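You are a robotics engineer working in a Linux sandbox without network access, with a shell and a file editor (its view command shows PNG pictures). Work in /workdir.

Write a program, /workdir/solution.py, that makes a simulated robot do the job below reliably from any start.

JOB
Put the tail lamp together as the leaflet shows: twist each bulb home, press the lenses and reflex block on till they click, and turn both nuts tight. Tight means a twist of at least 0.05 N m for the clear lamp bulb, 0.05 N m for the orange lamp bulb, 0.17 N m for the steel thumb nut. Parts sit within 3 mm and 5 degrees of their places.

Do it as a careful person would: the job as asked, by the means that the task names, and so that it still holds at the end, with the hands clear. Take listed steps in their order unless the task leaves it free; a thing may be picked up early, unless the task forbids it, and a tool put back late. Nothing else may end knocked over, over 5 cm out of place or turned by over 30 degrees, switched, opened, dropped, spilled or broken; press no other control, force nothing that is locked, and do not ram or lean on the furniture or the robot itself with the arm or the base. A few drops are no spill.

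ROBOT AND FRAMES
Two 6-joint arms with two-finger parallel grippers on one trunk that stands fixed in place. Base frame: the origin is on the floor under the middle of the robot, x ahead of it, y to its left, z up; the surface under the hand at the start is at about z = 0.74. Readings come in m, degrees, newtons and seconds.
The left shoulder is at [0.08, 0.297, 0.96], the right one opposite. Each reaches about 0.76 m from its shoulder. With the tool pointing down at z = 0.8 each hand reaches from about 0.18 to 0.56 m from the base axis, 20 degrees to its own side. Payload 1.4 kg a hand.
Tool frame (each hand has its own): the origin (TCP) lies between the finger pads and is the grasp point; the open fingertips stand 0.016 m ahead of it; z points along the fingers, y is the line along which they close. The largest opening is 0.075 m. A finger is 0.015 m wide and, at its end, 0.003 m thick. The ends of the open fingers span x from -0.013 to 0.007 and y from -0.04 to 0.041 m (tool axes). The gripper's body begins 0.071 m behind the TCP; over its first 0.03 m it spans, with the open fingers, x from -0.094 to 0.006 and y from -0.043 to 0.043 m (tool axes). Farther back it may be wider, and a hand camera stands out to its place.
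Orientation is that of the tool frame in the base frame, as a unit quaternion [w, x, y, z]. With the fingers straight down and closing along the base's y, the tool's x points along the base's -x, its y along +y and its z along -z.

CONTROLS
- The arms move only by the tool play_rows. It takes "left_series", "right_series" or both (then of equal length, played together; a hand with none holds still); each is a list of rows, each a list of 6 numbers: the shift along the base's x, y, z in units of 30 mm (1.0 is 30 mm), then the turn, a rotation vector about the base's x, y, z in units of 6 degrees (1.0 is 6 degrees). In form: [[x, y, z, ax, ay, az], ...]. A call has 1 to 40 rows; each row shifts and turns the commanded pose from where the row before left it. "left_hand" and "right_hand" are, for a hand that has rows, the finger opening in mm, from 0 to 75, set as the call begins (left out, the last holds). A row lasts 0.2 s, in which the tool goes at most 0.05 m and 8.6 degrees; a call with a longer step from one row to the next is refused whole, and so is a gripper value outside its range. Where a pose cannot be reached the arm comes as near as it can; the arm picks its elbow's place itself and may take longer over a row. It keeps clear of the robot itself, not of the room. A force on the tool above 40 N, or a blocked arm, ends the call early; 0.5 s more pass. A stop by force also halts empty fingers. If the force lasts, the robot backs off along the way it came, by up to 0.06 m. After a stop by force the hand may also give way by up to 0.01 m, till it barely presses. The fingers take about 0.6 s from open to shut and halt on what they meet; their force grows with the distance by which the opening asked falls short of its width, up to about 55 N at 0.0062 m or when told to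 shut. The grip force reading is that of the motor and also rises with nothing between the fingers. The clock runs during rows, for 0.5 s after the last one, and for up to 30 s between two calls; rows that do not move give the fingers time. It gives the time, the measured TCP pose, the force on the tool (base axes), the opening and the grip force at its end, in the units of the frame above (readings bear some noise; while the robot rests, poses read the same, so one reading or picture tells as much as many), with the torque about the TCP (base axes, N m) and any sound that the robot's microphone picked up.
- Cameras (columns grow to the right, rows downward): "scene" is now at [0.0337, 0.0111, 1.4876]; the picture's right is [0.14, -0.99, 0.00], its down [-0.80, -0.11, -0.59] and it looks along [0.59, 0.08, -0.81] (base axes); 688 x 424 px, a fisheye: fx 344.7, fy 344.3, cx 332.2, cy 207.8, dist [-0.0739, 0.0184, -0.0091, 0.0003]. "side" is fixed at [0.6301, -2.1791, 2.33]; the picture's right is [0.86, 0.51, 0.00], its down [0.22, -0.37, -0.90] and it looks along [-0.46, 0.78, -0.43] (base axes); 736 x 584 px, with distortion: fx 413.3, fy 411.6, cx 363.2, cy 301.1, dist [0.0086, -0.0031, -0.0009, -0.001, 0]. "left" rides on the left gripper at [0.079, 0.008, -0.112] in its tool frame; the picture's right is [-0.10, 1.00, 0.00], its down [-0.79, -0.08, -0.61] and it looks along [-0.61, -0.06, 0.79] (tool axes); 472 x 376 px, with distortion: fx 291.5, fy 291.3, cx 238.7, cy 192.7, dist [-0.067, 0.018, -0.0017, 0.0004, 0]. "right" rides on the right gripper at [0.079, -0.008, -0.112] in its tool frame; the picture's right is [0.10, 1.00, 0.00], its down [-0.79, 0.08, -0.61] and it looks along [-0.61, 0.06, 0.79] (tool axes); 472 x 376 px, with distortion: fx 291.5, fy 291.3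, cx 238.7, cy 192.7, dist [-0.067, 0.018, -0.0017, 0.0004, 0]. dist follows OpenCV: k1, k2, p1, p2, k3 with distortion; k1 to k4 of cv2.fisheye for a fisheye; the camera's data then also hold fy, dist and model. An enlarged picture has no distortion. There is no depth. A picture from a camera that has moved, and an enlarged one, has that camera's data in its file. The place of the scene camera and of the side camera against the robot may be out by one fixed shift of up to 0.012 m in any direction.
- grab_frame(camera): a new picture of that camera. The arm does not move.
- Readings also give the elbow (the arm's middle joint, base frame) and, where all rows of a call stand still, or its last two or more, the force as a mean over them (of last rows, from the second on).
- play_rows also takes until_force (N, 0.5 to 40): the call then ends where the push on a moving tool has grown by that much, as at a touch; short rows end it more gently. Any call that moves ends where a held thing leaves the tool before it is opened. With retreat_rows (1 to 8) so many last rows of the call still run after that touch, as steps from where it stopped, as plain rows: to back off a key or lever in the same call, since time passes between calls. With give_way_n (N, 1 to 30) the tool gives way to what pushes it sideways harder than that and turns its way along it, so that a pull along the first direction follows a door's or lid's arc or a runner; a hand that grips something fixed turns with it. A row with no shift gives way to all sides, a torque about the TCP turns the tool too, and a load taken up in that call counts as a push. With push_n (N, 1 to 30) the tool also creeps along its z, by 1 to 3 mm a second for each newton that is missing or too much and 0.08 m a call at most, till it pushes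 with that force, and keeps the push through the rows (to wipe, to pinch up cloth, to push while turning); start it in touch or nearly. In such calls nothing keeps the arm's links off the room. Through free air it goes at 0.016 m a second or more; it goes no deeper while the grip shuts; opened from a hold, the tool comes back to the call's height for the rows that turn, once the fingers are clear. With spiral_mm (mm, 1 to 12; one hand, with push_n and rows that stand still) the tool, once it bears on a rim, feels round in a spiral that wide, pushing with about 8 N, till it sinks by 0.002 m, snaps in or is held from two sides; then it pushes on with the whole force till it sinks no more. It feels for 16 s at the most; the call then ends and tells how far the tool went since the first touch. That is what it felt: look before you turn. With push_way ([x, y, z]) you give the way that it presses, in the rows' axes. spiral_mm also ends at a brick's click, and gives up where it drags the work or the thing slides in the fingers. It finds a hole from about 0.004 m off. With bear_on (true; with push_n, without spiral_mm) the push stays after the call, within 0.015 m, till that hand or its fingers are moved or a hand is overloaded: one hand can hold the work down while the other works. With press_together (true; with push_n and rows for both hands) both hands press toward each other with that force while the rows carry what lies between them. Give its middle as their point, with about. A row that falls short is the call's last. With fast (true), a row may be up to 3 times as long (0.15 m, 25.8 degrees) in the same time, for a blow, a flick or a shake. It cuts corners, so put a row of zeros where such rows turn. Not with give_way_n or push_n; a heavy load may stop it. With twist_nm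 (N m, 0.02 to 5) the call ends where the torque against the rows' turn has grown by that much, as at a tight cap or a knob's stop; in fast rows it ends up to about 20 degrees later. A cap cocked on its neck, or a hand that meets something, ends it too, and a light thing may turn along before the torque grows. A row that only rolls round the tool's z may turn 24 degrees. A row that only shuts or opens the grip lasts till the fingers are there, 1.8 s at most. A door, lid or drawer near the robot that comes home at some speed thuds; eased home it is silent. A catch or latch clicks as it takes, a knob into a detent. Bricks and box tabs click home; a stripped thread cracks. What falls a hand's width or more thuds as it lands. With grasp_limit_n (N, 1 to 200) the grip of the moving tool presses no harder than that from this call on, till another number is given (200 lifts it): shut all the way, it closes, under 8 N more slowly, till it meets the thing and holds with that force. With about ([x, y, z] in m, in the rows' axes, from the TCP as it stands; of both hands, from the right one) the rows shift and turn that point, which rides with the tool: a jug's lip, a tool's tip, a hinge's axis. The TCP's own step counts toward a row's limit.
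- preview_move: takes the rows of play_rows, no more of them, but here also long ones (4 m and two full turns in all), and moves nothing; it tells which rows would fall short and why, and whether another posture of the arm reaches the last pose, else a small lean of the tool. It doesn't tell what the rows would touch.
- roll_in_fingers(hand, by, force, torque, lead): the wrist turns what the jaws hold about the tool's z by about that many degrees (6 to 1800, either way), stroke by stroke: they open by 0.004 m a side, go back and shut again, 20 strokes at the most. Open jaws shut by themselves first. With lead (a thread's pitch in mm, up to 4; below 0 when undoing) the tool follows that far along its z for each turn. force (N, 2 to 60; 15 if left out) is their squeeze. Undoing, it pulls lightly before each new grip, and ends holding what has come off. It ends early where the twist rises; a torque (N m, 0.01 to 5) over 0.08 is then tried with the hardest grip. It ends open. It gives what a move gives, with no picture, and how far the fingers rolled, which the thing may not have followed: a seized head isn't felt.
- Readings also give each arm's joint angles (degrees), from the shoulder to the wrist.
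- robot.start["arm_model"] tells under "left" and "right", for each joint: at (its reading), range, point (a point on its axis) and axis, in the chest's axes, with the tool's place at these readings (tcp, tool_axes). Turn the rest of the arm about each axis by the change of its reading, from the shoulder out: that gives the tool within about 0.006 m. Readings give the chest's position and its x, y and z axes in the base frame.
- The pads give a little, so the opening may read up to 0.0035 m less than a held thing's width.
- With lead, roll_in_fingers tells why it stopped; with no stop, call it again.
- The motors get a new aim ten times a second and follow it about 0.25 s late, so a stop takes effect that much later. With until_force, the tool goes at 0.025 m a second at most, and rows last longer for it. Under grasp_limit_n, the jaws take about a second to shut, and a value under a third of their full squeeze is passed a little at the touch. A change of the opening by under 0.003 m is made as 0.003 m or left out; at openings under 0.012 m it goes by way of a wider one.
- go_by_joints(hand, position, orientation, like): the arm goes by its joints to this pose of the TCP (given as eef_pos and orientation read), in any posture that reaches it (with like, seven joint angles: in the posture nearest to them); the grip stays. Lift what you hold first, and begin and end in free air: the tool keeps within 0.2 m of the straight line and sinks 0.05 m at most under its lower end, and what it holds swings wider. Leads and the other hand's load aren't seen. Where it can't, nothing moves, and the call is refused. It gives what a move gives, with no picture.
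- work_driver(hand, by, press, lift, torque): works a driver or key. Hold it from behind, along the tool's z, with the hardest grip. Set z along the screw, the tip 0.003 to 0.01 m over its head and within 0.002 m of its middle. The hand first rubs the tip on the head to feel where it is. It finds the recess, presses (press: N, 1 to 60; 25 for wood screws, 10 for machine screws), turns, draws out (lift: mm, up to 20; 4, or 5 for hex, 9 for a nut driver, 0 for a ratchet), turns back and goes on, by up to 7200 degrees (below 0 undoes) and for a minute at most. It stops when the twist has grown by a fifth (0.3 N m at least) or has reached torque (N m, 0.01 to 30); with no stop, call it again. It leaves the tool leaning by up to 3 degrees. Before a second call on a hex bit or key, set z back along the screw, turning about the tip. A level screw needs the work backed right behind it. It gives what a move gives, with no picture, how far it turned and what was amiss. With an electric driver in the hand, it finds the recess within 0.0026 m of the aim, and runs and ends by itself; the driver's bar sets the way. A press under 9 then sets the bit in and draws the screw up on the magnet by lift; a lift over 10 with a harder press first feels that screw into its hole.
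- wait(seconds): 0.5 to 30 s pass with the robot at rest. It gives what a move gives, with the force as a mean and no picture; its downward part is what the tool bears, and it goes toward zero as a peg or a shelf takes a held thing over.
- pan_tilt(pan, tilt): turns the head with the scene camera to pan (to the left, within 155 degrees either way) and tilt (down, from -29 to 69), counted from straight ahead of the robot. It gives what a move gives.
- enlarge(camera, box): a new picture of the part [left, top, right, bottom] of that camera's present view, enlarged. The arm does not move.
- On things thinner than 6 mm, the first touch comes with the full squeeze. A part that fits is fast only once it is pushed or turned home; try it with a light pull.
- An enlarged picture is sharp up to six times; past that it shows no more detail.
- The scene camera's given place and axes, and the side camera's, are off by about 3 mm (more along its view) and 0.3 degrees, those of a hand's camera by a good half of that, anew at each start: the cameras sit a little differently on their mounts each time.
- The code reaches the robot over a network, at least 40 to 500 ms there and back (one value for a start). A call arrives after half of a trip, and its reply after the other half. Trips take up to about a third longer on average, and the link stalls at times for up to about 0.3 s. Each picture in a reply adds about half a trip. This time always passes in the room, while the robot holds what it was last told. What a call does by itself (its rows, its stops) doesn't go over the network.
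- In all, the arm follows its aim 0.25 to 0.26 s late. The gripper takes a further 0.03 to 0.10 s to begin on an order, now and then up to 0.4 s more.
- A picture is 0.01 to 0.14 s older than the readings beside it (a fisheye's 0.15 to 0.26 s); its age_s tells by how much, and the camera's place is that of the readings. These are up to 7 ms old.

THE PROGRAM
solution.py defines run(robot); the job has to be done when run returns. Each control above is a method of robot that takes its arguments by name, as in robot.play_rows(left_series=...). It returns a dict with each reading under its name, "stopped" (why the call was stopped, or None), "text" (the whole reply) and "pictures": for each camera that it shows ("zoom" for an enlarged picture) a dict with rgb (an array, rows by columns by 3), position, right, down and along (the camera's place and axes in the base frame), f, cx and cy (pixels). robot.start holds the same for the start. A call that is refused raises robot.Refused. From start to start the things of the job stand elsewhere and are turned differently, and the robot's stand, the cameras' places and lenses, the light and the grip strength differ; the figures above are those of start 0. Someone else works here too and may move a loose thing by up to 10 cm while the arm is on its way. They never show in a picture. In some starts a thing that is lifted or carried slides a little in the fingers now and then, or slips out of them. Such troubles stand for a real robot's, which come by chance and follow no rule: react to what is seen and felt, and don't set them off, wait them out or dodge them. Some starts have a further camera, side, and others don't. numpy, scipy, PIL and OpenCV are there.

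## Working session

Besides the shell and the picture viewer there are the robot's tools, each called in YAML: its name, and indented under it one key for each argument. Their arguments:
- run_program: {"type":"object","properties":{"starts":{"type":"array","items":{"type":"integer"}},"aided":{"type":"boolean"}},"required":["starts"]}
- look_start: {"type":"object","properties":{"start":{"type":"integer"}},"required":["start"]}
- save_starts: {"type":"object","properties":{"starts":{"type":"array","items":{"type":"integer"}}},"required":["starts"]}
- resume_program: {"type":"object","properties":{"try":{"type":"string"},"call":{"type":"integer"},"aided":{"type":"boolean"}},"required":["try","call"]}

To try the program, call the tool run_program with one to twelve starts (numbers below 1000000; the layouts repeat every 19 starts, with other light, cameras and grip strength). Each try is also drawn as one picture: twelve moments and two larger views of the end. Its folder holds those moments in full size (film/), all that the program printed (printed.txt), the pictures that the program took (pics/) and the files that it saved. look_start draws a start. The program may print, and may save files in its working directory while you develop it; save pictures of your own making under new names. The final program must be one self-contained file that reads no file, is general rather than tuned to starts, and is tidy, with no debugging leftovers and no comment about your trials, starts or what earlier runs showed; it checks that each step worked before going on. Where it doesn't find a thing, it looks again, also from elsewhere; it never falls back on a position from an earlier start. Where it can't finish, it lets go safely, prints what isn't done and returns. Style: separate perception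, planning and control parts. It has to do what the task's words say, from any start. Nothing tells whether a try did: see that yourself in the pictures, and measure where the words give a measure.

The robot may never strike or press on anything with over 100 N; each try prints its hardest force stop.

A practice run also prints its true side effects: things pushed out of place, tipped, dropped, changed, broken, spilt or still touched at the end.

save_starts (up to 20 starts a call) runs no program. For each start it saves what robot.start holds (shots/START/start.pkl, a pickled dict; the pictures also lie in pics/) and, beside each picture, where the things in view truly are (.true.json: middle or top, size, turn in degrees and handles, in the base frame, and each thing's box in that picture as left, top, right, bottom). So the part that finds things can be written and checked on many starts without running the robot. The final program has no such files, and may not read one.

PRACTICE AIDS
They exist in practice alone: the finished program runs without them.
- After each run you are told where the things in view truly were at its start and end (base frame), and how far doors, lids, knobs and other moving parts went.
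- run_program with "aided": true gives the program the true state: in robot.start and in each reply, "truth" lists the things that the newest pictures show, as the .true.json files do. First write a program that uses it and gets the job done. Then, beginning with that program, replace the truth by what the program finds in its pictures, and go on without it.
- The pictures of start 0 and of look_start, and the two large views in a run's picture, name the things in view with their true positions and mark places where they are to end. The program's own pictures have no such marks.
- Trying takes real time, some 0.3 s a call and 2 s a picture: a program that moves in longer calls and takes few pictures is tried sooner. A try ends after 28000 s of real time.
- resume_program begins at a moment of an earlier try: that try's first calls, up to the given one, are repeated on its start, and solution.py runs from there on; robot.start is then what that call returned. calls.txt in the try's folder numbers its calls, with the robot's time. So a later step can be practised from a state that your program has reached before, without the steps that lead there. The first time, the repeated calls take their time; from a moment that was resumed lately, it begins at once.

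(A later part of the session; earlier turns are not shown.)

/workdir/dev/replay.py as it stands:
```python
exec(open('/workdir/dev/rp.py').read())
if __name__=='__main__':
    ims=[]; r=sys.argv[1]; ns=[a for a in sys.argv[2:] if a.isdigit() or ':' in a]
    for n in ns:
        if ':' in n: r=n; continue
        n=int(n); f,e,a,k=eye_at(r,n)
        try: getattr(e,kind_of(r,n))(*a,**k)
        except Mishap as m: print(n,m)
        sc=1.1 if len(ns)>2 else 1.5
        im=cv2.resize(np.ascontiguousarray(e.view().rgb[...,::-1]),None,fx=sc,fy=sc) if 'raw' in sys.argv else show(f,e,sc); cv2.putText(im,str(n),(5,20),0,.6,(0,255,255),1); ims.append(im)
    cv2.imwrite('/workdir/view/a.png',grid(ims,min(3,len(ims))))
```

run_program:
  starts: [163,164,165,166,167,168,169,170,174,179,180,181]
  aided: true

```text
start 163: the program ran to its end; ended at 2122 s after 1076 calls; force stops 0; side effects: none; picture: runs/046_start163/film.png
truly, at the start (base frame, m): lamp back plate middle [0.445, -0.256, 0.758], turned -89.0 degrees; lamp reflector middle [0.456, 0.119, 0.751], turned -81.0 degrees; lamp reflector middle [0.272, 0.04, 0.751], turned 76.0 degrees; lamp reflector middle [0.475, 0.013, 0.751], turned 90.0 degrees; lamp reflector middle [0.562, 0.048, 0.751], turned 171.0 degrees; lamp rim middle [0.558, -0.282, 0.746], turned -86.0 degrees; clear lamp bulb middle [0.383, -0.023, 0.751], turned -99.0 degrees; orange lamp bulb middle [0.342, -0.393, 0.751], turned -170.0 degrees; clear lamp bulb middle [0.544, -0.056, 0.751], turned -14.0 degrees; clear lamp bulb middle [0.291, -0.142, 0.751], turned -161.0 degrees; red lens middle [0.346, -0.465, 0.769], turned 5.0 degrees; orange lens middle [0.677, -0.422, 0.769], turned 105.0 degrees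; clear lens middle [0.366, -0.613, 0.769], turned 38.0 degrees; red lens middle [0.265, -0.359, 0.769], turned 6.0 degrees; red reflex block middle [0.526, -0.579, 0.753], turned -31.0 degrees; steel thumb nut middle [0.353, 0.169, 0.748], turned -12.0 degrees
truly, at the end (base frame, m): lamp back plate middle [0.431, -0.252, 0.758], turned -102.0 degrees; lamp reflector middle [0.415, -0.331, 0.769], turned 178.0 degrees; lamp reflector middle [0.427, -0.268, 0.769], turned 5.0 degrees; lamp reflector middle [0.441, -0.205, 0.769], turned 77.0 degrees; lamp reflector middle [0.453, -0.143, 0.769], turned 141.0 degrees; lamp rim middle [0.431, -0.253, 0.758], turned -102.0 degrees; clear lamp bulb middle [0.453, -0.143, 0.782], turned 39.0 degrees; red lens middle [0.415, -0.331, 0.781], turned 78.0 degrees; orange lens middle [0.44, -0.205, 0.781], turned 168.0 degrees; clear lens middle [0.428, -0.268, 0.781], turned 78.0 degrees; red lens middle [0.453, -0.143, 0.781], turned 78.0 degrees; red reflex block middle [0.405, -0.377, 0.765], turned 78.0 degrees; steel thumb nut middle [0.465, -0.088, 0.772], turned -83.0 degrees; steel thumb nut middle [0.397, -0.417, 0.772], turned 159.0 degrees

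start 164: the program ran to its end; ended at 1930 s after 1208 calls; force stops 0; side effects: none; picture: runs/046_start164/film.png
truly, at the start (base frame, m): lamp back plate middle [0.55, -0.005, 0.758], turned -91.0 degrees; lamp reflector middle [0.381, 0.228, 0.751], turned 30.0 degrees; lamp reflector middle [0.371, 0.139, 0.751], turned 147.0 degrees; lamp reflector middle [0.474, 0.335, 0.751], turned -138.0 degrees; lamp reflector middle [0.7, 0.269, 0.751], turned 46.0 degrees; lamp rim middle [0.659, -0.01, 0.746], turned -88.0 degrees; clear lamp bulb middle [0.389, -0.179, 0.751], turned -168.0 degrees; orange lamp bulb middle [0.441, -0.068, 0.751], turned -67.0 degrees; clear lamp bulb middle [0.395, 0.309, 0.751], turned 127.0 degrees; clear lamp bulb middle [0.361, 0.398, 0.751], turned -163.0 degrees; red lens middle [0.573, -0.432, 0.769], turned -85.0 degrees; orange lens middle [0.418, -0.365, 0.769], turned -120.0 degrees; clear lens middle [0.623, -0.336, 0.769], turned -139.0 degrees; red lens middle [0.515, -0.279, 0.769], turned -93.0 degrees; red reflex block middle [0.528, -0.349, 0.753], turned -83.0 degrees; steel thumb nut middle [0.517, 0.222, 0.748], turned -53.0 degrees
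truly, at the end (base frame, m): lamp back plate middle [0.532, 0.003, 0.758], turned -98.0 degrees; lamp reflector middle [0.539, 0.05, 0.769], turned 3.0 degrees; lamp reflector middle [0.547, 0.114, 0.769], turned 151.0 degrees; lamp reflector middle [0.529, -0.013, 0.769], turned 157.0 degrees; lamp reflector middle [0.521, -0.076, 0.769], turned -13.0 degrees; lamp rim middle [0.532, 0.003, 0.758], turned -98.0 degrees; clear lamp bulb middle [0.521, -0.076, 0.782], turned -149.0 degrees; orange lamp bulb middle [0.539, 0.05, 0.782], turned -70.0 degrees; clear lamp bulb middle [0.547, 0.114, 0.782], turned 7.0 degrees; clear lamp bulb middle [0.53, -0.013, 0.782], turned 59.0 degrees; red lens middle [0.547, 0.114, 0.781], turned -8.0 degrees; orange lens middle [0.539, 0.05, 0.781], turned -8.0 degrees; clear lens middle [0.53, -0.013, 0.781], turned 172.0 degrees; red lens middle [0.521, -0.076, 0.781], turned -8.0 degrees; red reflex block middle [0.515, -0.123, 0.765], turned 82.0 degrees; steel thumb nut middle [0.509, -0.164, 0.772], turned -108.0 degrees

start 165: the program ran to its end; ended at 791 s after 545 calls; force stops 0; side effects: none; picture: runs/046_start165/film.png
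truly, at the start (base frame, m): lamp back plate middle [0.475, -0.249, 0.758], turned -95.0 degrees; lamp reflector middle [0.332, -0.087, 0.751], turned 95.0 degrees; lamp reflector middle [0.502, 0.115, 0.751], turned 164.0 degrees; lamp reflector middle [0.657, 0.173, 0.751], turned 51.0 degrees; lamp reflector middle [0.545, 0.221, 0.751], turned -128.0 degrees; lamp rim middle [0.602, -0.264, 0.746], turned -86.0 degrees; clear lamp bulb middle [0.328, 0.051, 0.751], turned -164.0 degrees; orange lamp bulb middle [0.325, -0.247, 0.751], turned 114.0 degrees; clear lamp bulb middle [0.691, 0.058, 0.751], turned 117.0 degrees; clear lamp bulb middle [0.435, 0.01, 0.751], turned 119.0 degrees; red lens middle [0.565, -0.545, 0.769], turned 139.0 degrees; orange lens middle [0.342, -0.344, 0.769], turned 177.0 degrees; red lens middle [0.352, -0.506, 0.769], turned 40.0 degrees; red reflex block middle [0.456, -0.556, 0.753], turned -123.0 degrees; steel thumb nut middle [0.378, 0.117, 0.748], turned -75.0 degrees; steel thumb nut middle [0.571, 0.01, 0.748], turned -150.0 degrees
truly, at the end (base frame, m): lamp back plate middle [0.472, -0.248, 0.758], turned -97.0 degrees; lamp reflector middle [0.463, -0.328, 0.769], turned 60.0 degrees; lamp reflector middle [0.477, -0.2, 0.769], turned 127.0 degrees; lamp reflector middle [0.47, -0.264, 0.769], turned 23.0 degrees; lamp reflector middle [0.485, -0.137, 0.769], turned -166.0 degrees; lamp rim middle [0.602, -0.264, 0.746], turned -86.0 degrees; clear lamp bulb middle [0.485, -0.137, 0.782], turned 62.0 degrees; orange lamp bulb middle [0.477, -0.2, 0.782], turned 52.0 degrees; clear lamp bulb middle [0.772, 0.055, 0.751], turned 40.0 degrees; clear lamp bulb middle [0.462, -0.327, 0.782], turned -169.0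 degrees; red lens middle [0.565, -0.545, 0.769], turned 139.0 degrees; orange lens middle [0.342, -0.344, 0.769], turned 177.0 degrees; clear lens middle [0.379, -0.635, 0.769], turned -170.0 degrees; red lens middle [0.352, -0.506, 0.769], turned 40.0 degrees; red reflex block middle [0.456, -0.556, 0.753], turned -123.0 degrees; steel thumb nut middle [0.378, 0.117, 0.748], turned -75.0 degrees
Mishap: no part for the BACK bulb is in sight and in reach.
Mishap: no part for the BACK bulb is in sight and in reach.
Mishap: no part for the BACK bulb is in sight and in reach.
Mishap: no part for the BACK bulb is in sight and in reach.
Mishap: no part for the BACK bulb is in sight and in reach.
Mishap: no part for the BACK bulb is in sight and in reach.
Mishap: no part for the BACK bulb is in sight and in reach.
Mishap: no part for the BACK bulb is in sight and in reach.
Mishap: no part for the BACK bulb is in sight and in reach.
Mishap: no part for the BACK bulb is in sight and in reach.
Mishap: no part for the BACK bulb is in sight and in reach.
Mishap: no part for the BACK bulb is in sight and in reach.
Mishap: no part for the BACK bulb is in sight and in reach.

start 166: the program ran to its end; ended at 1994 s after 1225 calls; force stops 0; side effects: none; picture: runs/046_start166/film.png
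truly, at the start (base frame, m): lamp back plate middle [0.535, -0.1, 0.758], turned -90.0 degrees; lamp reflector middle [0.572, 0.282, 0.751], turned -117.0 degrees; lamp reflector middle [0.653, 0.154, 0.751], turned -167.0 degrees; lamp reflector middle [0.48, 0.165, 0.751], turned 12.0 degrees; lamp reflector middle [0.41, 0.326, 0.751], turned -94.0 degrees; lamp rim middle [0.646, -0.106, 0.746], turned -88.0 degrees; clear lamp bulb middle [0.472, 0.253, 0.751], turned 122.0 degrees; orange lamp bulb middle [0.58, -0.375, 0.751], turned -91.0 degrees; clear lamp bulb middle [0.407, -0.182, 0.751], turned -97.0 degrees; clear lamp bulb middle [0.472, -0.037, 0.751], turned -42.0 degrees; red lens middle [0.489, -0.433, 0.769], turned -174.0 degrees; orange lens middle [0.434, -0.314, 0.769], turned 52.0 degrees; clear lens middle [0.388, -0.412, 0.769], turned -140.0 degrees; red lens middle [0.458, -0.582, 0.769], turned -4.0 degrees; red reflex block middle [0.685, -0.375, 0.753], turned 146.0 degrees; steel thumb nut middle [0.65, 0.254, 0.748], turned 130.0 degrees
truly, at the end (base frame, m): lamp back plate middle [0.527, -0.091, 0.758], turned -96.0 degrees; lamp reflector middle [0.525, -0.107, 0.769], turned 168.0 degrees; lamp reflector middle [0.518, -0.171, 0.769], turned 157.0 degrees; lamp reflector middle [0.539, 0.02, 0.769], turned -8.0 degrees; lamp reflector middle [0.532, -0.043, 0.769], turned -150.0 degrees; lamp rim middle [0.527, -0.091, 0.758], turned -96.0 degrees; clear lamp bulb middle [0.539, 0.021, 0.782], turned 72.0 degrees; orange lamp bulb middle [0.532, -0.043, 0.782], turned 142.0 degrees; clear lamp bulb middle [0.518, -0.17, 0.782], turned -135.0 degrees; clear lamp bulb middle [0.525, -0.107, 0.782], turned 157.0 degrees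; red lens middle [0.518, -0.17, 0.781], turned -97.0 degrees; orange lens middle [0.532, -0.043, 0.781], turned 174.0 degrees; clear lens middle [0.525, -0.107, 0.781], turned -96.0 degrees; red lens middle [0.539, 0.021, 0.781], turned 84.0 degrees; red reflex block middle [0.513, -0.217, 0.765], turned -96.0 degrees; steel thumb nut middle [0.545, 0.076, 0.772], turned 51.0 degrees
Mishap: the reflector does not show where it should be.

start 167: the program ran to its end; ended at 1894 s after 1104 calls; force stops 0; side effects: none; picture: runs/046_start167/film.png
truly, at the start (base frame, m): lamp back plate middle [0.448, -0.239, 0.758], turned -94.0 degrees; lamp reflector middle [0.365, 0.068, 0.751], turned -1.0 degrees; lamp reflector middle [0.294, 0.182, 0.751], turned -74.0 degrees; lamp reflector middle [0.493, 0.145, 0.751], turned 9.0 degrees; lamp reflector middle [0.49, 0.05, 0.751], turned 146.0 degrees; lamp rim middle [0.561, -0.312, 0.746], turned -88.0 degrees; clear lamp bulb middle [0.361, -0.329, 0.751], turned 47.0 degrees; orange lamp bulb middle [0.302, -0.076, 0.751], turned 139.0 degrees; clear lamp bulb middle [0.272, -0.149, 0.751], turned 79.0 degrees; clear lamp bulb middle [0.363, 0.134, 0.751], turned 173.0 degrees; red lens middle [0.35, -0.651, 0.769], turned -91.0 degrees; orange lens middle [0.273, -0.354, 0.769], turned 125.0 degrees; clear lens middle [0.436, -0.532, 0.769], turned -63.0 degrees; red lens middle [0.574, -0.561, 0.769], turned -165.0 degrees; red reflex block middle [0.289, -0.246, 0.753], turned -32.0 degrees; steel thumb nut middle [0.579, -0.046, 0.748], turned 34.0 degrees
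truly, at the end (base frame, m): lamp back plate middle [0.431, -0.234, 0.758], turned -102.0 degrees; lamp reflector middle [0.415, -0.313, 0.769], turned -62.0 degrees; lamp reflector middle [0.441, -0.187, 0.769], turned -127.0 degrees; lamp reflector middle [0.454, -0.124, 0.769], turned -24.0 degrees; lamp reflector middle [0.428, -0.25, 0.769], turned 133.0 degrees; lamp rim middle [0.432, -0.234, 0.758], turned -102.0 degrees; clear lamp bulb middle [0.428, -0.25, 0.782], turned 74.0 degrees; orange lamp bulb middle [0.441, -0.187, 0.782], turned 47.0 degrees; clear lamp bulb middle [0.415, -0.313, 0.782], turned -153.0 degrees; clear lamp bulb middle [0.454, -0.125, 0.782], turned 35.0 degrees; red lens middle [0.454, -0.125, 0.781], turned 78.0 degrees; orange lens middle [0.441, -0.187, 0.781], turned 168.0 degrees; clear lens middle [0.428, -0.25, 0.781], turned 78.0 degrees; red lens middle [0.415, -0.313, 0.781], turned -102.0 degrees; red reflex block middle [0.406, -0.359, 0.765], turned 78.0 degrees; steel thumb nut middle [0.397, -0.399, 0.772], turned -18.0 degrees

start 168: the program ran to its end; ended at 2488 s after 1354 calls; force stops 0; side effects: none; picture: runs/046_start168/film.png
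truly, at the start (base frame, m): lamp back plate middle [0.591, -0.016, 0.758], turned -93.0 degrees; lamp reflector middle [0.478, 0.126, 0.751], turned 71.0 degrees; lamp reflector middle [0.42, 0.264, 0.751], turned -104.0 degrees; lamp reflector middle [0.504, 0.382, 0.751], turned -44.0 degrees; lamp reflector middle [0.541, 0.229, 0.751], turned 17.0 degrees; lamp rim middle [0.729, -0.002, 0.746], turned -80.0 degrees; clear lamp bulb middle [0.451, 0.039, 0.751], turned 133.0 degrees; orange lamp bulb middle [0.399, 0.143, 0.751], turned 155.0 degrees; clear lamp bulb middle [0.48, -0.056, 0.768], turned -80.0 degrees; clear lamp bulb middle [0.413, -0.232, 0.751], turned 172.0 degrees; red lens middle [0.563, -0.44, 0.769], turned 148.0 degrees; orange lens middle [0.49, -0.129, 0.769], turned -104.0 degrees; clear lens middle [0.743, -0.308, 0.769], turned 95.0 degrees; red lens middle [0.511, -0.254, 0.769], turned -8.0 degrees; red reflex block middle [0.457, -0.422, 0.753], turned -39.0 degrees; steel thumb nut middle [0.628, 0.283, 0.748], turned -149.0 degrees
truly, at the end (base frame, m): lamp back plate middle [0.549, -0.014, 0.758], turned -101.0 degrees; lamp reflector middle [0.534, -0.092, 0.769], turned 31.0 degrees; lamp reflector middle [0.57, 0.096, 0.769], turned -126.0 degrees; lamp reflector middle [0.558, 0.033, 0.769], turned -112.0 degrees; lamp reflector middle [0.547, -0.03, 0.769], turned -33.0 degrees; lamp rim middle [0.549, -0.014, 0.758], turned -101.0 degrees; clear lamp bulb middle [0.571, 0.096, 0.782], turned 73.0 degrees; orange lamp bulb middle [0.559, 0.033, 0.782], turned 83.0 degrees; clear lamp bulb middle [0.546, -0.029, 0.782], turned 140.0 degrees; red lens middle [0.534, -0.092, 0.781], turned -101.0 degrees; orange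 lens middle [0.559, 0.033, 0.781], turned -101.0 degrees; clear lens middle [0.546, -0.029, 0.781], turned 169.0 degrees; red lens middle [0.571, 0.096, 0.781], turned -11.0 degrees; red reflex block middle [0.526, -0.138, 0.765], turned 79.0 degrees; steel thumb nut middle [0.518, -0.179, 0.772], turned 107.0 degrees; steel thumb nut middle [0.581, 0.151, 0.772], turned -28.0 degrees
Mishap: the lens does not show where it should be.

start 169: the program ran to its end; ended at 1815 s after 1240 calls; force stops 0; side effects: none; picture: runs/046_start169/film.png
truly, at the start (base frame, m): lamp back plate middle [0.538, -0.031, 0.758], turned -92.0 degrees; lamp reflector middle [0.421, 0.346, 0.751], turned -172.0 degrees; lamp reflector middle [0.447, 0.233, 0.751], turned 65.0 degrees; lamp reflector middle [0.604, 0.213, 0.751], turned -96.0 degrees; lamp rim middle [0.656, -0.049, 0.746], turned -88.0 degrees; clear lamp bulb middle [0.427, -0.207, 0.751], turned -164.0 degrees; orange lamp bulb middle [0.498, -0.296, 0.751], turned -100.0 degrees; clear lamp bulb middle [0.366, 0.053, 0.751], turned 8.0 degrees; clear lamp bulb middle [0.437, 0.165, 0.751], turned 134.0 degrees; red lens middle [0.687, -0.4, 0.769], turned -60.0 degrees; orange lens middle [0.402, -0.313, 0.769], turned 131.0 degrees; clear lens middle [0.467, -0.458, 0.769], turned -83.0 degrees; red lens middle [0.59, -0.28, 0.769], turned -2.0 degrees; red reflex block middle [0.381, -0.119, 0.753], turned -166.0 degrees; steel thumb nut middle [0.378, 0.184, 0.748], turned 159.0 degrees; steel thumb nut middle [0.769, 0.254, 0.748], turned 46.0 degrees
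truly, at the end (base frame, m): lamp back plate middle [0.534, -0.027, 0.758], turned -94.0 degrees; lamp reflector middle [0.538, 0.02, 0.769], turned 143.0 degrees; lamp reflector middle [0.543, 0.084, 0.769], turned 49.0 degrees; lamp reflector middle [0.533, -0.043, 0.769], turned -48.0 degrees; lamp reflector middle [0.528, -0.107, 0.769], turned -140.0 degrees; lamp rim middle [0.534, -0.027, 0.758], turned -95.0 degrees; clear lamp bulb middle [0.533, -0.043, 0.782], turned 153.0 degrees; clear lamp bulb middle [0.542, 0.084, 0.782], turned 13.0 degrees; clear lamp bulb middle [0.528, -0.107, 0.782], turned 30.0 degrees; red lens middle [0.542, 0.084, 0.781], turned -4.0 degrees; orange lens middle [0.537, 0.021, 0.781], turned 175.0 degrees; clear lens middle [0.533, -0.043, 0.781], turned -94.0 degrees; red lens middle [0.528, -0.107, 0.781], turned 86.0 degrees; red reflex block middle [0.524, -0.154, 0.765], turned -95.0 degrees; steel thumb nut middle [0.547, 0.14, 0.772], turned -117.0 degrees; steel thumb nut middle [0.521, -0.195, 0.772], turned -13.0 degrees

start 170: the program ran to its end; ended at 1605 s after 1013 calls; force stops 0; side effects: none; picture: runs/046_start170/film.png
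truly, at the start (base frame, m): lamp back plate middle [0.464, -0.064, 0.758], turned -87.0 degrees; lamp reflector middle [0.33, 0.133, 0.751], turned -11.0 degrees; lamp reflector middle [0.334, 0.271, 0.751], turned 128.0 degrees; lamp reflector middle [0.486, 0.407, 0.751], turned 43.0 degrees; lamp reflector middle [0.685, 0.329, 0.751], turned 26.0 degrees; lamp rim middle [0.578, -0.037, 0.746], turned -93.0 degrees; clear lamp bulb middle [0.379, 0.184, 0.751], turned -123.0 degrees; orange lamp bulb middle [0.317, 0.064, 0.751], turned -175.0 degrees; clear lamp bulb middle [0.485, 0.216, 0.751], turned -106.0 degrees; clear lamp bulb middle [0.618, 0.262, 0.751], turned 50.0 degrees; red lens middle [0.582, -0.301, 0.769], turned -17.0 degrees; orange lens middle [0.402, -0.338, 0.769], turned 26.0 degrees; clear lens middle [0.513, -0.505, 0.769], turned -179.0 degrees; red lens middle [0.579, -0.407, 0.769], turned -64.0 degrees; red reflex block middle [0.358, -0.192, 0.753], turned 65.0 degrees; steel thumb nut middle [0.628, 0.191, 0.748], turned 153.0 degrees
truly, at the end (base frame, m): lamp back plate middle [0.453, -0.059, 0.758], turned -89.0 degrees; lamp reflector middle [0.452, 0.053, 0.769], turned -10.0 degrees; lamp reflector middle [0.452, -0.011, 0.769], turned 89.0 degrees; lamp reflector middle [0.453, -0.075, 0.769], turned -26.0 degrees; lamp reflector middle [0.454, -0.139, 0.769], turned -22.0 degrees; lamp rim middle [0.454, -0.058, 0.758], turned -89.0 degrees; clear lamp bulb middle [0.454, -0.075, 0.782], turned 91.0 degrees; orange lamp bulb middle [0.453, -0.011, 0.782], turned 100.0 degrees; clear lamp bulb middle [0.454, -0.139, 0.782], turned 106.0 degrees; clear lamp bulb middle [0.452, 0.053, 0.782], turned 10.0 degrees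; red lens middle [0.454, -0.139, 0.781], turned 90.0 degrees; orange lens middle [0.453, -0.011, 0.781], turned 90.0 degrees; clear lens middle [0.454, -0.075, 0.781], turned -180.0 degrees; red lens middle [0.452, 0.053, 0.781], turned 0.0 degrees; red reflex block middle [0.455, -0.186, 0.765], turned 90.0 degrees; steel thumb nut middle [0.455, -0.227, 0.772], turned 92.0 degrees

start 174: the program ran to its end; ended at 2023 s after 1381 calls; force stops 0; side effects: none; picture: runs/046_start174/film.png
truly, at the start (base frame, m): lamp back plate middle [0.589, -0.036, 0.758], turned -91.0 degrees; lamp reflector middle [0.498, 0.299, 0.751], turned 47.0 degrees; lamp reflector middle [0.497, 0.165, 0.751], turned -77.0 degrees; lamp reflector middle [0.648, 0.296, 0.751], turned -92.0 degrees; lamp reflector middle [0.43, 0.055, 0.751], turned -60.0 degrees; lamp rim middle [0.705, -0.023, 0.746], turned -88.0 degrees; clear lamp bulb middle [0.428, -0.274, 0.751], turned 161.0 degrees; orange lamp bulb middle [0.732, -0.259, 0.751], turned 72.0 degrees; clear lamp bulb middle [0.395, -0.132, 0.751], turned -164.0 degrees; clear lamp bulb middle [0.401, -0.05, 0.751], turned 157.0 degrees; red lens middle [0.549, -0.42, 0.769], turned -120.0 degrees; orange lens middle [0.546, -0.321, 0.769], turned -172.0 degrees; clear lens middle [0.431, -0.498, 0.769], turned 44.0 degrees; red lens middle [0.685, -0.35, 0.769], turned -59.0 degrees; red reflex block middle [0.487, -0.158, 0.753], turned -147.0 degrees; steel thumb nut middle [0.568, 0.366, 0.748], turned 123.0 degrees
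truly, at the end (base frame, m): lamp back plate middle [0.541, -0.046, 0.758], turned -98.0 degrees; lamp reflector middle [0.556, 0.065, 0.769], turned 6.0 degrees; lamp reflector middle [0.547, 0.001, 0.769], turned -108.0 degrees; lamp reflector middle [0.538, -0.062, 0.769], turned -151.0 degrees; lamp reflector middle [0.53, -0.126, 0.769], turned -90.0 degrees; lamp rim middle [0.541, -0.047, 0.758], turned -98.0 degrees; clear lamp bulb middle [0.539, -0.062, 0.782], turned 142.0 degrees; clear lamp bulb middle [0.556, 0.065, 0.782], turned -2.0 degrees; clear lamp bulb middle [0.53, -0.125, 0.782], turned -159.0 degrees; red lens middle [0.53, -0.125, 0.781], turned -8.0 degrees; orange lens middle [0.547, 0.001, 0.781], turned -98.0 degrees; clear lens middle [0.539, -0.062, 0.781], turned 82.0 degrees; red lens middle [0.556, 0.065, 0.781], turned -98.0 degrees; red reflex block middle [0.524, -0.172, 0.765], turned -98.0 degrees; steel thumb nut middle [0.563, 0.12, 0.772], turned 22.0 degrees; steel thumb nut middle [0.518, -0.213, 0.772], turned -67.0 degrees
Mishap: the bulb does not go into its seat.

start 179: the program ran to its end; ended at 1972 s after 1289 calls; force stops 0; side effects: none; picture: runs/046_start179/film.png
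truly, at the start (base frame, m): lamp back plate middle [0.592, -0.05, 0.758], turned -91.0 degrees; lamp reflector middle [0.569, 0.211, 0.751], turned -16.0 degrees; lamp reflector middle [0.427, -0.092, 0.751], turned -161.0 degrees; lamp reflector middle [0.451, 0.338, 0.751], turned 26.0 degrees; lamp reflector middle [0.408, 0.032, 0.751], turned -172.0 degrees; lamp rim middle [0.727, -0.067, 0.746], turned -87.0 degrees; clear lamp bulb middle [0.445, -0.316, 0.751], turned 177.0 degrees; orange lamp bulb middle [0.498, 0.22, 0.751], turned 129.0 degrees; clear lamp bulb middle [0.676, 0.17, 0.751], turned -22.0 degrees; clear lamp bulb middle [0.498, 0.13, 0.751], turned 150.0 degrees; red lens middle [0.577, -0.498, 0.769], turned -38.0 degrees; orange lens middle [0.468, -0.43, 0.769], turned 16.0 degrees; clear lens middle [0.565, -0.316, 0.769], turned -92.0 degrees; red lens middle [0.447, -0.204, 0.769], turned -69.0 degrees; steel thumb nut middle [0.434, 0.116, 0.748], turned 98.0 degrees
truly, at the end (base frame, m): lamp back plate middle [0.555, -0.056, 0.758], turned -103.0 degrees; lamp reflector middle [0.566, -0.009, 0.769], turned -59.0 degrees; lamp reflector middle [0.581, 0.053, 0.769], turned -18.0 degrees; lamp reflector middle [0.552, -0.071, 0.769], turned 165.0 degrees; lamp rim middle [0.555, -0.056, 0.758], turned -103.0 degrees; clear lamp bulb middle [0.552, -0.071, 0.782], turned 76.0 degrees; orange lamp bulb middle [0.566, -0.009, 0.782], turned 150.0 degrees; clear lamp bulb middle [0.537, -0.133, 0.782], turned 56.0 degrees; red lens middle [0.581, 0.053, 0.781], turned 76.0 degrees; orange lens middle [0.566, -0.009, 0.781], turned 77.0 degrees; clear lens middle [0.552, -0.071, 0.781], turned -103.0 degrees; red lens middle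 [0.537, -0.133, 0.781], turned -13.0 degrees; red reflex block middle [0.526, -0.179, 0.765], turned 77.0 degrees; steel thumb nut middle [0.594, 0.108, 0.772], turned -147.0 degrees

start 180: the program ran to its end; ended at 2009 s after 1365 calls; force stops 0; side effects: none; picture: runs/046_start180/film.png
truly, at the start (base frame, m): lamp back plate middle [0.597, -0.007, 0.758], turned -87.0 degrees; lamp reflector middle [0.514, 0.426, 0.751], turned -18.0 degrees; lamp reflector middle [0.723, 0.332, 0.751], turned -135.0 degrees; lamp reflector middle [0.567, 0.311, 0.751], turned 59.0 degrees; lamp rim middle [0.7, 0.0, 0.746], turned -90.0 degrees; clear lamp bulb middle [0.428, 0.066, 0.751], turned -160.0 degrees; orange lamp bulb middle [0.459, -0.046, 0.751], turned -122.0 degrees; clear lamp bulb middle [0.44, 0.187, 0.751], turned -65.0 degrees; clear lamp bulb middle [0.444, 0.354, 0.751], turned -34.0 degrees; red lens middle [0.52, -0.311, 0.769], turned 68.0 degrees; orange lens middle [0.488, -0.217, 0.769], turned 122.0 degrees; clear lens middle [0.462, -0.4, 0.769], turned 107.0 degrees; red lens middle [0.638, -0.252, 0.769], turned 38.0 degrees; red reflex block middle [0.489, -0.108, 0.753], turned -52.0 degrees; steel thumb nut middle [0.492, 0.192, 0.748], turned -74.0 degrees; steel thumb nut middle [0.519, 0.043, 0.748], turned -80.0 degrees
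truly, at the end (base frame, m): lamp back plate middle [0.541, -0.013, 0.758], turned -93.0 degrees; lamp reflector middle [0.547, 0.099, 0.769], turned -65.0 degrees; lamp reflector middle [0.537, -0.093, 0.769], turned 173.0 degrees; lamp reflector middle [0.54, -0.029, 0.769], turned 92.0 degrees; lamp reflector middle [0.543, 0.034, 0.769], turned 15.0 degrees; lamp rim middle [0.541, -0.013, 0.758], turned -93.0 degrees; clear lamp bulb middle [0.537, -0.093, 0.782], turned -154.0 degrees; orange lamp bulb middle [0.544, 0.035, 0.782], turned -41.0 degrees; clear lamp bulb middle [0.547, 0.099, 0.782], turned -11.0 degrees; clear lamp bulb middle [0.54, -0.029, 0.782], turned 79.0 degrees; red lens middle [0.537, -0.093, 0.781], turned 177.0 degrees; orange lens middle [0.544, 0.035, 0.781], turned 177.0 degrees; clear lens middle [0.54, -0.029, 0.781], turned 87.0 degrees; red lens middle [0.547, 0.099, 0.781], turned 87.0 degrees; red reflex block middle [0.534, -0.14, 0.765], turned 86.0 degrees; steel thumb nut middle [0.532, -0.181, 0.772], turned -151.0 degrees

start 181: the program ran to its end; ended at 901 s after 503 calls; force stops 0; side effects: none; picture: runs/046_start181/film.png
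truly, at the start (base frame, m): lamp back plate middle [0.58, -0.018, 0.758], turned -46.0 degrees; lamp reflector middle [0.351, 0.162, 0.751], turned 50.0 degrees; lamp reflector middle [0.186, 0.153, 0.751], turned 133.0 degrees; lamp reflector middle [0.295, 0.253, 0.751], turned -20.0 degrees; lamp reflector middle [0.351, -0.04, 0.751], turned 31.0 degrees; lamp rim middle [0.618, 0.085, 0.746], turned -46.0 degrees; clear lamp bulb middle [0.561, -0.29, 0.75], turned -75.0 degrees; orange lamp bulb middle [0.291, 0.086, 0.751], turned -146.0 degrees; clear lamp bulb middle [0.413, -0.074, 0.751], turned 127.0 degrees; clear lamp bulb middle [0.305, 0.018, 0.751], turned 163.0 degrees; red lens middle [0.791, -0.149, 0.769], turned 13.0 degrees; orange lens middle [0.63, -0.239, 0.769], turned 152.0 degrees; clear lens middle [0.538, -0.185, 0.769], turned 152.0 degrees; red lens middle [0.743, -0.278, 0.769], turned -120.0 degrees; red reflex block middle [0.72, -0.383, 0.753], turned 46.0 degrees; steel thumb nut middle [0.434, 0.263, 0.748], turned -34.0 degrees
truly, at the end (base frame, m): lamp back plate middle [0.426, 0.136, 0.758], turned -49.0 degrees; lamp reflector middle [0.395, 0.172, 0.769], turned 60.0 degrees; lamp reflector middle [0.186, 0.153, 0.751], turned 133.0 degrees; lamp reflector middle [0.352, 0.221, 0.769], turned -19.0 degrees; lamp reflector middle [0.436, 0.124, 0.769], turned 49.0 degrees; lamp rim middle [0.618, 0.085, 0.746], turned -46.0 degrees; clear lamp bulb middle [0.561, -0.29, 0.75], turned -75.0 degrees; orange lamp bulb middle [0.291, 0.086, 0.751], turned -146.0 degrees; clear lamp bulb middle [0.413, -0.074, 0.751], turned 126.0 degrees; clear lamp bulb middle [0.305, 0.018, 0.751], turned 163.0 degrees; red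 lens middle [0.791, -0.149, 0.769], turned 13.0 degrees; orange lens middle [0.63, -0.239, 0.769], turned 152.0 degrees; clear lens middle [0.538, -0.185, 0.769], turned 152.0 degrees; red lens middle [0.743, -0.278, 0.769], turned -120.0 degrees; red reflex block middle [0.72, -0.383, 0.753], turned 46.0 degrees; steel thumb nut middle [0.434, 0.263, 0.748], turned -34.0 degrees
Mishap: the reflector does not show where it should be.
Mishap: the reflector does not show where it should be.
Mishap: the reflector does not show where it should be.
Mishap: the reflector does not show where it should be.
Mishap: the reflector does not show where it should be.
Mishap: the reflector does not show where it should be.
Mishap: the reflector does not show where it should be.
Mishap: the reflector does not show where it should be.
Mishap: the reflector does not show where it should be.
Mishap: the reflector does not show where it should be.
Mishap: the reflector does not show where it should be.
Mishap: the reflector does not show where it should be.
Mishap: the reflector does not show where it should be.
```

```bash
cd /workdir && dev/sum.sh 046
```

```text
== 046_start163
 |33 Rref 0>0 m.s. |70 Rref 20>20 m. |98 Rref 30>30 m. |133 Lref 35>35 m. |166 Rbul 0>0t |190 Rbul 40>-40 m. twT |244 Rbul 40>-40 m.s. twT |300 Rbul 40>-40 m.s. twT |354 Rbul 10>10t |377 Rbul 50>-30 m.s. twT |435 Rlen 5>5 m. m.s.!p |482 Rlen 45>45t |501 Rlen 0>0 m. m.p!p |549 Rlen 0>0 m. m.!p |594 Rlen 0>0 m. m.!p |643 Rblo 35>35 m.s.!p |687 Rrim 20>20 m.s. |728 Rnut 20>20 m. tw~10T |847 Lnut 35>35 m. tw~24T
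END 1076 t=2122 undone 0 real 2733 cpu 207
== 046_start164
 |31 Lref 20>20 m. F:ref |71 Lref 25>25 m.s. |105 Lref 35>35 m. |139 Lref 40>40 m.s. |183 Rbul 40>-40 m.s. twT |241 Lbul 35>-45 m.s. twT |304 Lbul -35>45 m. twT |361 Rbul -10>-10t |382 Rbul 40>-40 m.s. twT |434 Rlen 30>30 m. m.s.!p |495 Rlen 40>40 m. m.s.!p |552 Rlen 20>20 m. m.s.!p |603 Rlen 20>20t |628 Llen -15>-15 m. m.!p |680 Rblo 35>35 m.s.p!p |722 Rrim 35>35 m.s. |764 Lnut -5>-5 m. tw~27T |1064 Lnut 45>45 m. tw~10T
END 1208 t=1930 undone 0 real 2543 cpu 126
== 046_start165
 |32 Rref 0>0 m.s. |68 Rref 35>35 m.s. |104 Lref 40>40 m.s. |139 Lref 40>40t |162 Rref 20>20 m. |192 Rbul 35>-45 m.s. twT |244 Rbul 35>-45 m. twT |291 Rbul 30>-50 m.s. twT |346 drag F:bul **376 no part for the BACK bulb is in sight and in reach** **389 no part for the BACK bulb is in sight and in reach** **402 no part for the BACK bulb is in sight and in reach** **415 no part for the BACK bulb is in sight and in reach** **428 no part for the BACK bulb is in sight and in reach** **441 no part for the BACK bulb is in sight and in reach** **454 no part for the BACK bulb is in sight and in reach** **467 no part for the BACK bulb is in sight and in reach** **480 no part for the BACK bulb is in sight and in reach** **493 no part for the BACK bulb is in sight and in reach** **506 no part for the BACK bulb is in sight and in reach** **519 no part for the BACK bulb is in sight and in reach** **532 no part for the BACK bulb is in sight and in reach** **545 no part for the BACK bulb is in sight and in reach**
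END 545 t=789 undone 9 real 1095 cpu 244
== 046_start166
 |31 Lref 30>30 m.s. |65 Lref 35>35 m. |97 Lref 40>40 F:ref **99 the reflector does not show where it should be** |110 Lref 40>40 m. |141 Lref 40>40t |160 Rref 25>25 m. |199 Rbul 20>20t |222 Rbul -35>45 m. twT |272 Lbul -35>45 m. twT |318 Rbul 0>0t |339 Rbul 40>-40 m.s. twT |397 Rbul 10>10t |416 Rbul 40>-40 m. twT |463 Rlen 20>20 m. m.!p |510 Rlen 25>25 m. m.!p |563 Rlen 10>10 m. m.!p |612 Rlen 40>40 m. m.s.!p |668 Rblo 45>45 m.!p |714 Rrim 35>35 m.s..s. |767 Rnut 20>20 m. tw~10T |917 Lnut 35>35 m.s. tw~29T
END 1225 t=1994 undone 0 real 2530 cpu 137
== 046_start167
 |33 Rref 10>10 m. |68 Rref 25>25 m.s. |106 Rref 25>25 m.s. |143 Lref 30>30 m.s. |180 Rbul 40>-40 m. twT |228 Lbul -35>45 m. twT |279 Rbul -10>-10t |300 Rbul 40>-40 m. twT |349 Rbul 10>10t |370 Rbul -35>45 m. twT |421 Rlen 0>0 m. m.s.!p |479 Rlen 5>5 m. m.p!p |525 Rlen 5>5 m. m.s.p!p |579 Rlen 40>40 m. m.!p |624 Rblo 0>0 m.s.p!p |675 Rrim 20>20 m. |704 Rnut 30>30 m. tw~10T |845 Lnut 35>35 m. tw~24T
END 1104 t=1894 undone 0 real 2490 cpu 145
== 046_start168
 |31 Rlen 10>10t F:len **33 the lens does not show where it should be** |43 Rpla 35>35t |66 Lref 25>25 m.s. |98 Lref 30>30 m.s. |134 Rref 35>35 m. |169 Lref 35>35 m. |201 Lbul 0>0t |220 Lbul -35>45 m. twT |266 Rbul 20>20 m.s. twT |314 Rbul -30>50 m.s. twT |361 Lbul 30>10t |388 Lbul -35>45 m.s. twT |446 Llen 40>40 m. m.s.!p |499 Rlen 55>55t |524 Rlen 35>35 m. m.!p |569 Rlen 25>25 m. m.s.!p |622 Rlen -5>-5t |643 Llen 45>45 m. m.!p |689 Rblo 35>35 m.s.!p |733 Lrim 50>50t |760 Rrim 35>35 m.s.. |813 Lnut 35>35 m. tw~36T |1184 Lnut 30>30t |1204 Rnut 10>10 m. tw~11T
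END 1354 t=2488 undone 0 real 3053 cpu 154
== 046_start169
 |31 Lref 20>20 m.s. |67 Lref 25>25 m.s. |101 Lref 35>35 m.s. |135 Lref 40>40 m.s. |180 Rbul 30>-50 m.s. twT |236 Lbul 35>-45 m. twT |292 Lbul 0>0t |313 Rbul 40>-40 m.s. twT |373 Rbul 0>0t |392 Rbul -35>45 m.s. twT |447 Rlen 25>25 m. m.!p |496 Rlen 40>40 m. m.s.!p |554 Rlen 25>25 m. m.s.!p |607 Rlen 55>55t |627 Llen -20>-20 m. m.s.!p |676 Rblo 30>30 m.s.p!p |721 Rrim 40>40 m.s. |763 Lnut -10>-10 m.s. tw~27T |1059 drag F:nut |1077 Lnut 50>50 m.s. tw~10T
END 1240 t=1815 undone 0 real 2470 cpu 142
== 046_start170
 |31 Lref 10>10 m.s. |65 Lref 15>15 m. |93 Lref 25>25 m.s. |126 Lref 40>40 m.s. |167 Rbul 40>-40 m. twT |221 Lbul 40>-40 m.s. twT |267 Lbul 35>-45 m. twT |315 Lbul 40>-40 m. twT |359 Rlen 20>20 m. m.s.p!p |405 Rlen 20>20 m. m.p!p |453 Rlen 25>25 m. m.s.!p |502 Rlen 25>25 m. m.s.!p |544 Rblo 35>35 m.s.!p |591 Rrim 20>20 m. |625 Lnut -5>-5 m. tw~21T |857 Lnut 45>45 m. tw~11T
END 1013 t=1605 undone 0 real 2131 cpu 114
== 046_start174
 |31 Rblo 10>10t |54 Rpla 35>35t |73 Rref 25>25 m.s. |115 Lref 30>30 m.s. |155 Lref 35>35 m.s. |189 Lref 40>40 m.s. |231 Rbul 50>50t |253 Lbul -35>45 m.s..s..s..s..s. **364 the bulb does not go into its seat** |376 Lbul -35>45 m.s. twT |429 Rbul 35>-45 m.s. twT |477 Lbul 40>-40 m.s. twT |531 Rbul 0>0t |550 Rbul -35>45 m. twT |600 Rlen 30>30 m. m.s.p!p |654 Rlen 45>45 m. m.s.!p |710 Rlen 25>25 m. m.s.!p |759 Rlen 55>55 m. m.s.!p |812 Rblo 35>35 m.!p |852 Lrim 45>45t |871 Rrim 35>35 m. |903 Lnut 35>35 m. tw~30T |1213 Lnut 30>30t |1237 Rnut 15>15 m.s. tw~10T
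END 1381 t=2023 undone 0 real 2658 cpu 143
== 046_start179
 |31 Rpla 35>35t |50 Rref 20>20 m. |84 Rref 25>25 m.s. |114 Lref 30>30 m.s. |154 Lref 35>35 m.s. |192 Lbul 40>-40 m. twT |238 Lbul 40>-40 m.s. twT |288 Lbul 10>10t |313 Rbul 40>-40 m.s. twT |366 Rbul 0>0t |386 Rbul 40>-40 m.s. twT |442 Rlen 30>30 m. m.!p |485 Rlen 40>40 m. m.s.!p |538 Rlen 20>20 m. m.s.!p |587 Rlen 50>50 m. m.s.!p |639 Rblo 35>35 m.s.!p |693 Rrim 50>50 m.s..s. |754 Rnut 25>25 m. tw~10T |904 Lnut 40>40 m.s. tw~39T
END 1289 t=1972 undone 0 real 2619 cpu 128
== 046_start180
 |31 Rlen 5>5t |52 Lnut 20>20t |74 Rblo 10>10t |93 Rpla 35>35t |112 Lref 25>25 m.s. |148 Lref 30>30 m. |176 Lref 35>35 m. |214 Lref 45>45 m.s. |253 Rbul 10>0t |274 Lbul 40>-40 m. twT |326 Lbul 35>-45 m.s. twT |378 Lbul -35>45 m.s. twT |434 Lbul 10>10t |453 Rbul 40>-40 m. twT |503 Rlen 35>35 m. m.s.p!p |561 Rlen 45>45 m. m.s.!p |617 Rlen 30>30 m. m.s.!p |676 Rlen 35>35t |697 Llen 35>35 m. m.s.!p |742 Rblo 35>35 m.s.!p |792 Lrim 45>45t |813 Rrim 40>40 m.s. |849 Lnut 35>35 m.s. tw~32T |1199 Lnut 10>10t |1225 Rnut 15>15 m. tw~10T
END 1365 t=2009 undone 0 real 2596 cpu 141
== 046_start181
 |39 Lref 0>0t |66 Lref 0>0t |95 Rpla 35>35t |123 Lref 0>0 m. |161 Lref 0>0 m. |199 Lref 5>5 m.s. |248 Lref -5>-5 F:ref **255 the reflector does not show where it should be** |266 Lref -5>-5 F:ref **275 the reflector does not show where it should be** |286 Lref -5>-5 F:ref **293 the reflector does not show where it should be** |304 Lref -5>-5 F:ref **311 the reflector does not show where it should be** |322 Lref -5>-5 F:ref **331 the reflector does not show where it should be** |342 Lref -5>-5 F:ref **351 the reflector does not show where it should be** |362 Lref -5>-5 F:ref **371 the reflector does not show where it should be** |382 Lref -5>-5 F:ref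 **389 the reflector does not show where it should be** |400 Lref -5>-5 F:ref **407 the reflector does not show where it should be** |418 Lref -5>-5 F:ref **429 the reflector does not show where it should be** |440 Lref -5>-5 F:ref **447 the reflector does not show where it should be** |458 Lref -5>-5 F:ref **465 the reflector does not show where it should be** |476 Lref -5>-5 F:ref **483 the reflector does not show where it should be** |494 Lref -5>-5 F:ref **503 the reflector does not show where it should be**
END 503 t=900 undone 13 real 799 cpu 66
```

```bash
cd /workdir && W=170 dev/lg 046:181 248 312; python dev/replay.py 046:181 251 253 255 273 275 293
```

```text
248 take_stock calls 10 missing [] head [29.9 3. 1477.6] real 391 cpu 37
248 PICK left grey reflector [179.4 154.3 751.3] lean -5 > -5 TAIL reflector cost 15.2 q [-41. 16.3 144.7 23. -3.3 -40.6]
251 locate l reflector x2 sup 0.78/0.00 n0 [-0.1 0.8 0.1] [-0. -0. 0.1] slide [0. 0. 0. 0.] 
253 locate l reflector x1 sup 0.87/0.00 n0 [-0.3 -0.3 -0.4] [0. 0.1 -0.] slide [0. 0. 0. 0.] 
253 close_in -> [1.4 0.5 27.4] [0.1 0.6 0.3]
255 FORGET grey reflector [179.4 154.3 751.3]
255 locate l reflector x5 sup 0.00/0.00 n0 [0. 0. 0.] [0. 0. 0.] slide [0. 0. 0. 0.] FAIL
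255 close_in -> [10.1 8.7 0.6] [0. 0.4 0.3]
255 MISHAP the reflector does not show where it should be
266 take_stock calls 8 missing [] head [29.9 3. 1477.6] real 418 cpu 40
266 PICK left grey reflector [179.7 154.2 751.3] lean -5 > -5 TAIL reflector cost 17.2 q [-41. 16.2 144.7 23. -3.4 -40.9]
269 locate l reflector x2 sup 0.90/0.00 n0 [0.8 1.1 0.4] [0. 0.3 0.] slide [0. 0. 0. 0.] 
271 locate l reflector x1 sup 0.79/0.00 n0 [0.1 -0.3 0.2] [-0. -0. -0.] slide [0. 0. 0. 0.] 
273 locate l reflector x1 sup 0.86/0.00 n0 [-0. 0.4 0.2] [0. -0. 0.] slide [0. 0. 0. 0.] 
273 close_in -> [0.2 1. 26.5] [0.3 0.5 -0.2]
275 FORGET grey reflector [179.7 154.2 751.3]
275 locate l reflector x5 sup 0.00/0.00 n0 [0. 0. 0.] [0. 0. 0.] slide [0. 0. 0. 0.] FAIL
275 close_in -> [15. 10.3 0.2] [0.3 0.3 -0.2]
275 MISHAP the reflector does not show where it should be
286 take_stock calls 8 missing [] head [29.9 3. 1477.6] real 445 cpu 42
286 PICK left grey reflector [179.7 154.2 751.3] lean -5 > -5 TAIL reflector cost 19.2 q [-41. 16.3 144.8 22.9 -3.4 -41.]
289 locate l reflector x1 sup 0.86/0.00 n0 [0.1 0.7 -0.2] [0. 0.1 0.] slide [0. 0. 0. 0.] 
291 locate l reflector x1 sup 0.87/0.00 n0 [0.1 -0.3 0.1] [-0. -0. -0.] slide [0. 0. 0. 0.] 
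291 close_in -> [1.8 0.8 27.7] [0.2 0.3 0.]
293 FORGET grey reflector [179.7 154.2 751.3]
293 locate l reflector x5 sup 0.00/0.00 n0 [0. 0. 0.] [0. 0. 0.] slide [0. 0. 0. 0.] FAIL
293 close_in -> [12.3 10.3 -0.2] [0.4 0.4 0.]
293 MISHAP the reflector does not show where it should be
304 take_stock calls 8 missing [] head [29.9 3. 1477.6] real 472 cpu 44
304 PICK left grey reflector [179.7 154.2 751.3] lean -5 > -5 TAIL reflector cost 21.2 q [-41. 16.3 144.8 22.9 -3.4 -41.]
307 locate l reflector x1 sup 0.84/0.00 n0 [0.2 -0.4 0.] [-0. 0. -0.1] slide [0. 0. 0. 0.] 
309 locate l reflector x1 sup 0.88/0.00 n0 [0.1 0.4 0.3] [-0. -0. 0.] slide [0. 0. 0. 0.] 
309 close_in -> [1.3 0.8 27.9] [0.3 0.6 0.2]
311 FORGET grey reflector [179.7 154.2 751.3]
311 locate l reflector x5 sup 0.00/0.00 n0 [0. 0. 0.] [0. 0. 0.] slide [0. 0. 0. 0.] FAIL
311 close_in -> [12.2 9.7 2.] [0.1 0.3 0.2]
311 MISHAP the reflector does not show where it should be
255 the reflector does not show where it should be
275 the reflector does not show where it should be
293 the reflector does not show where it should be
```

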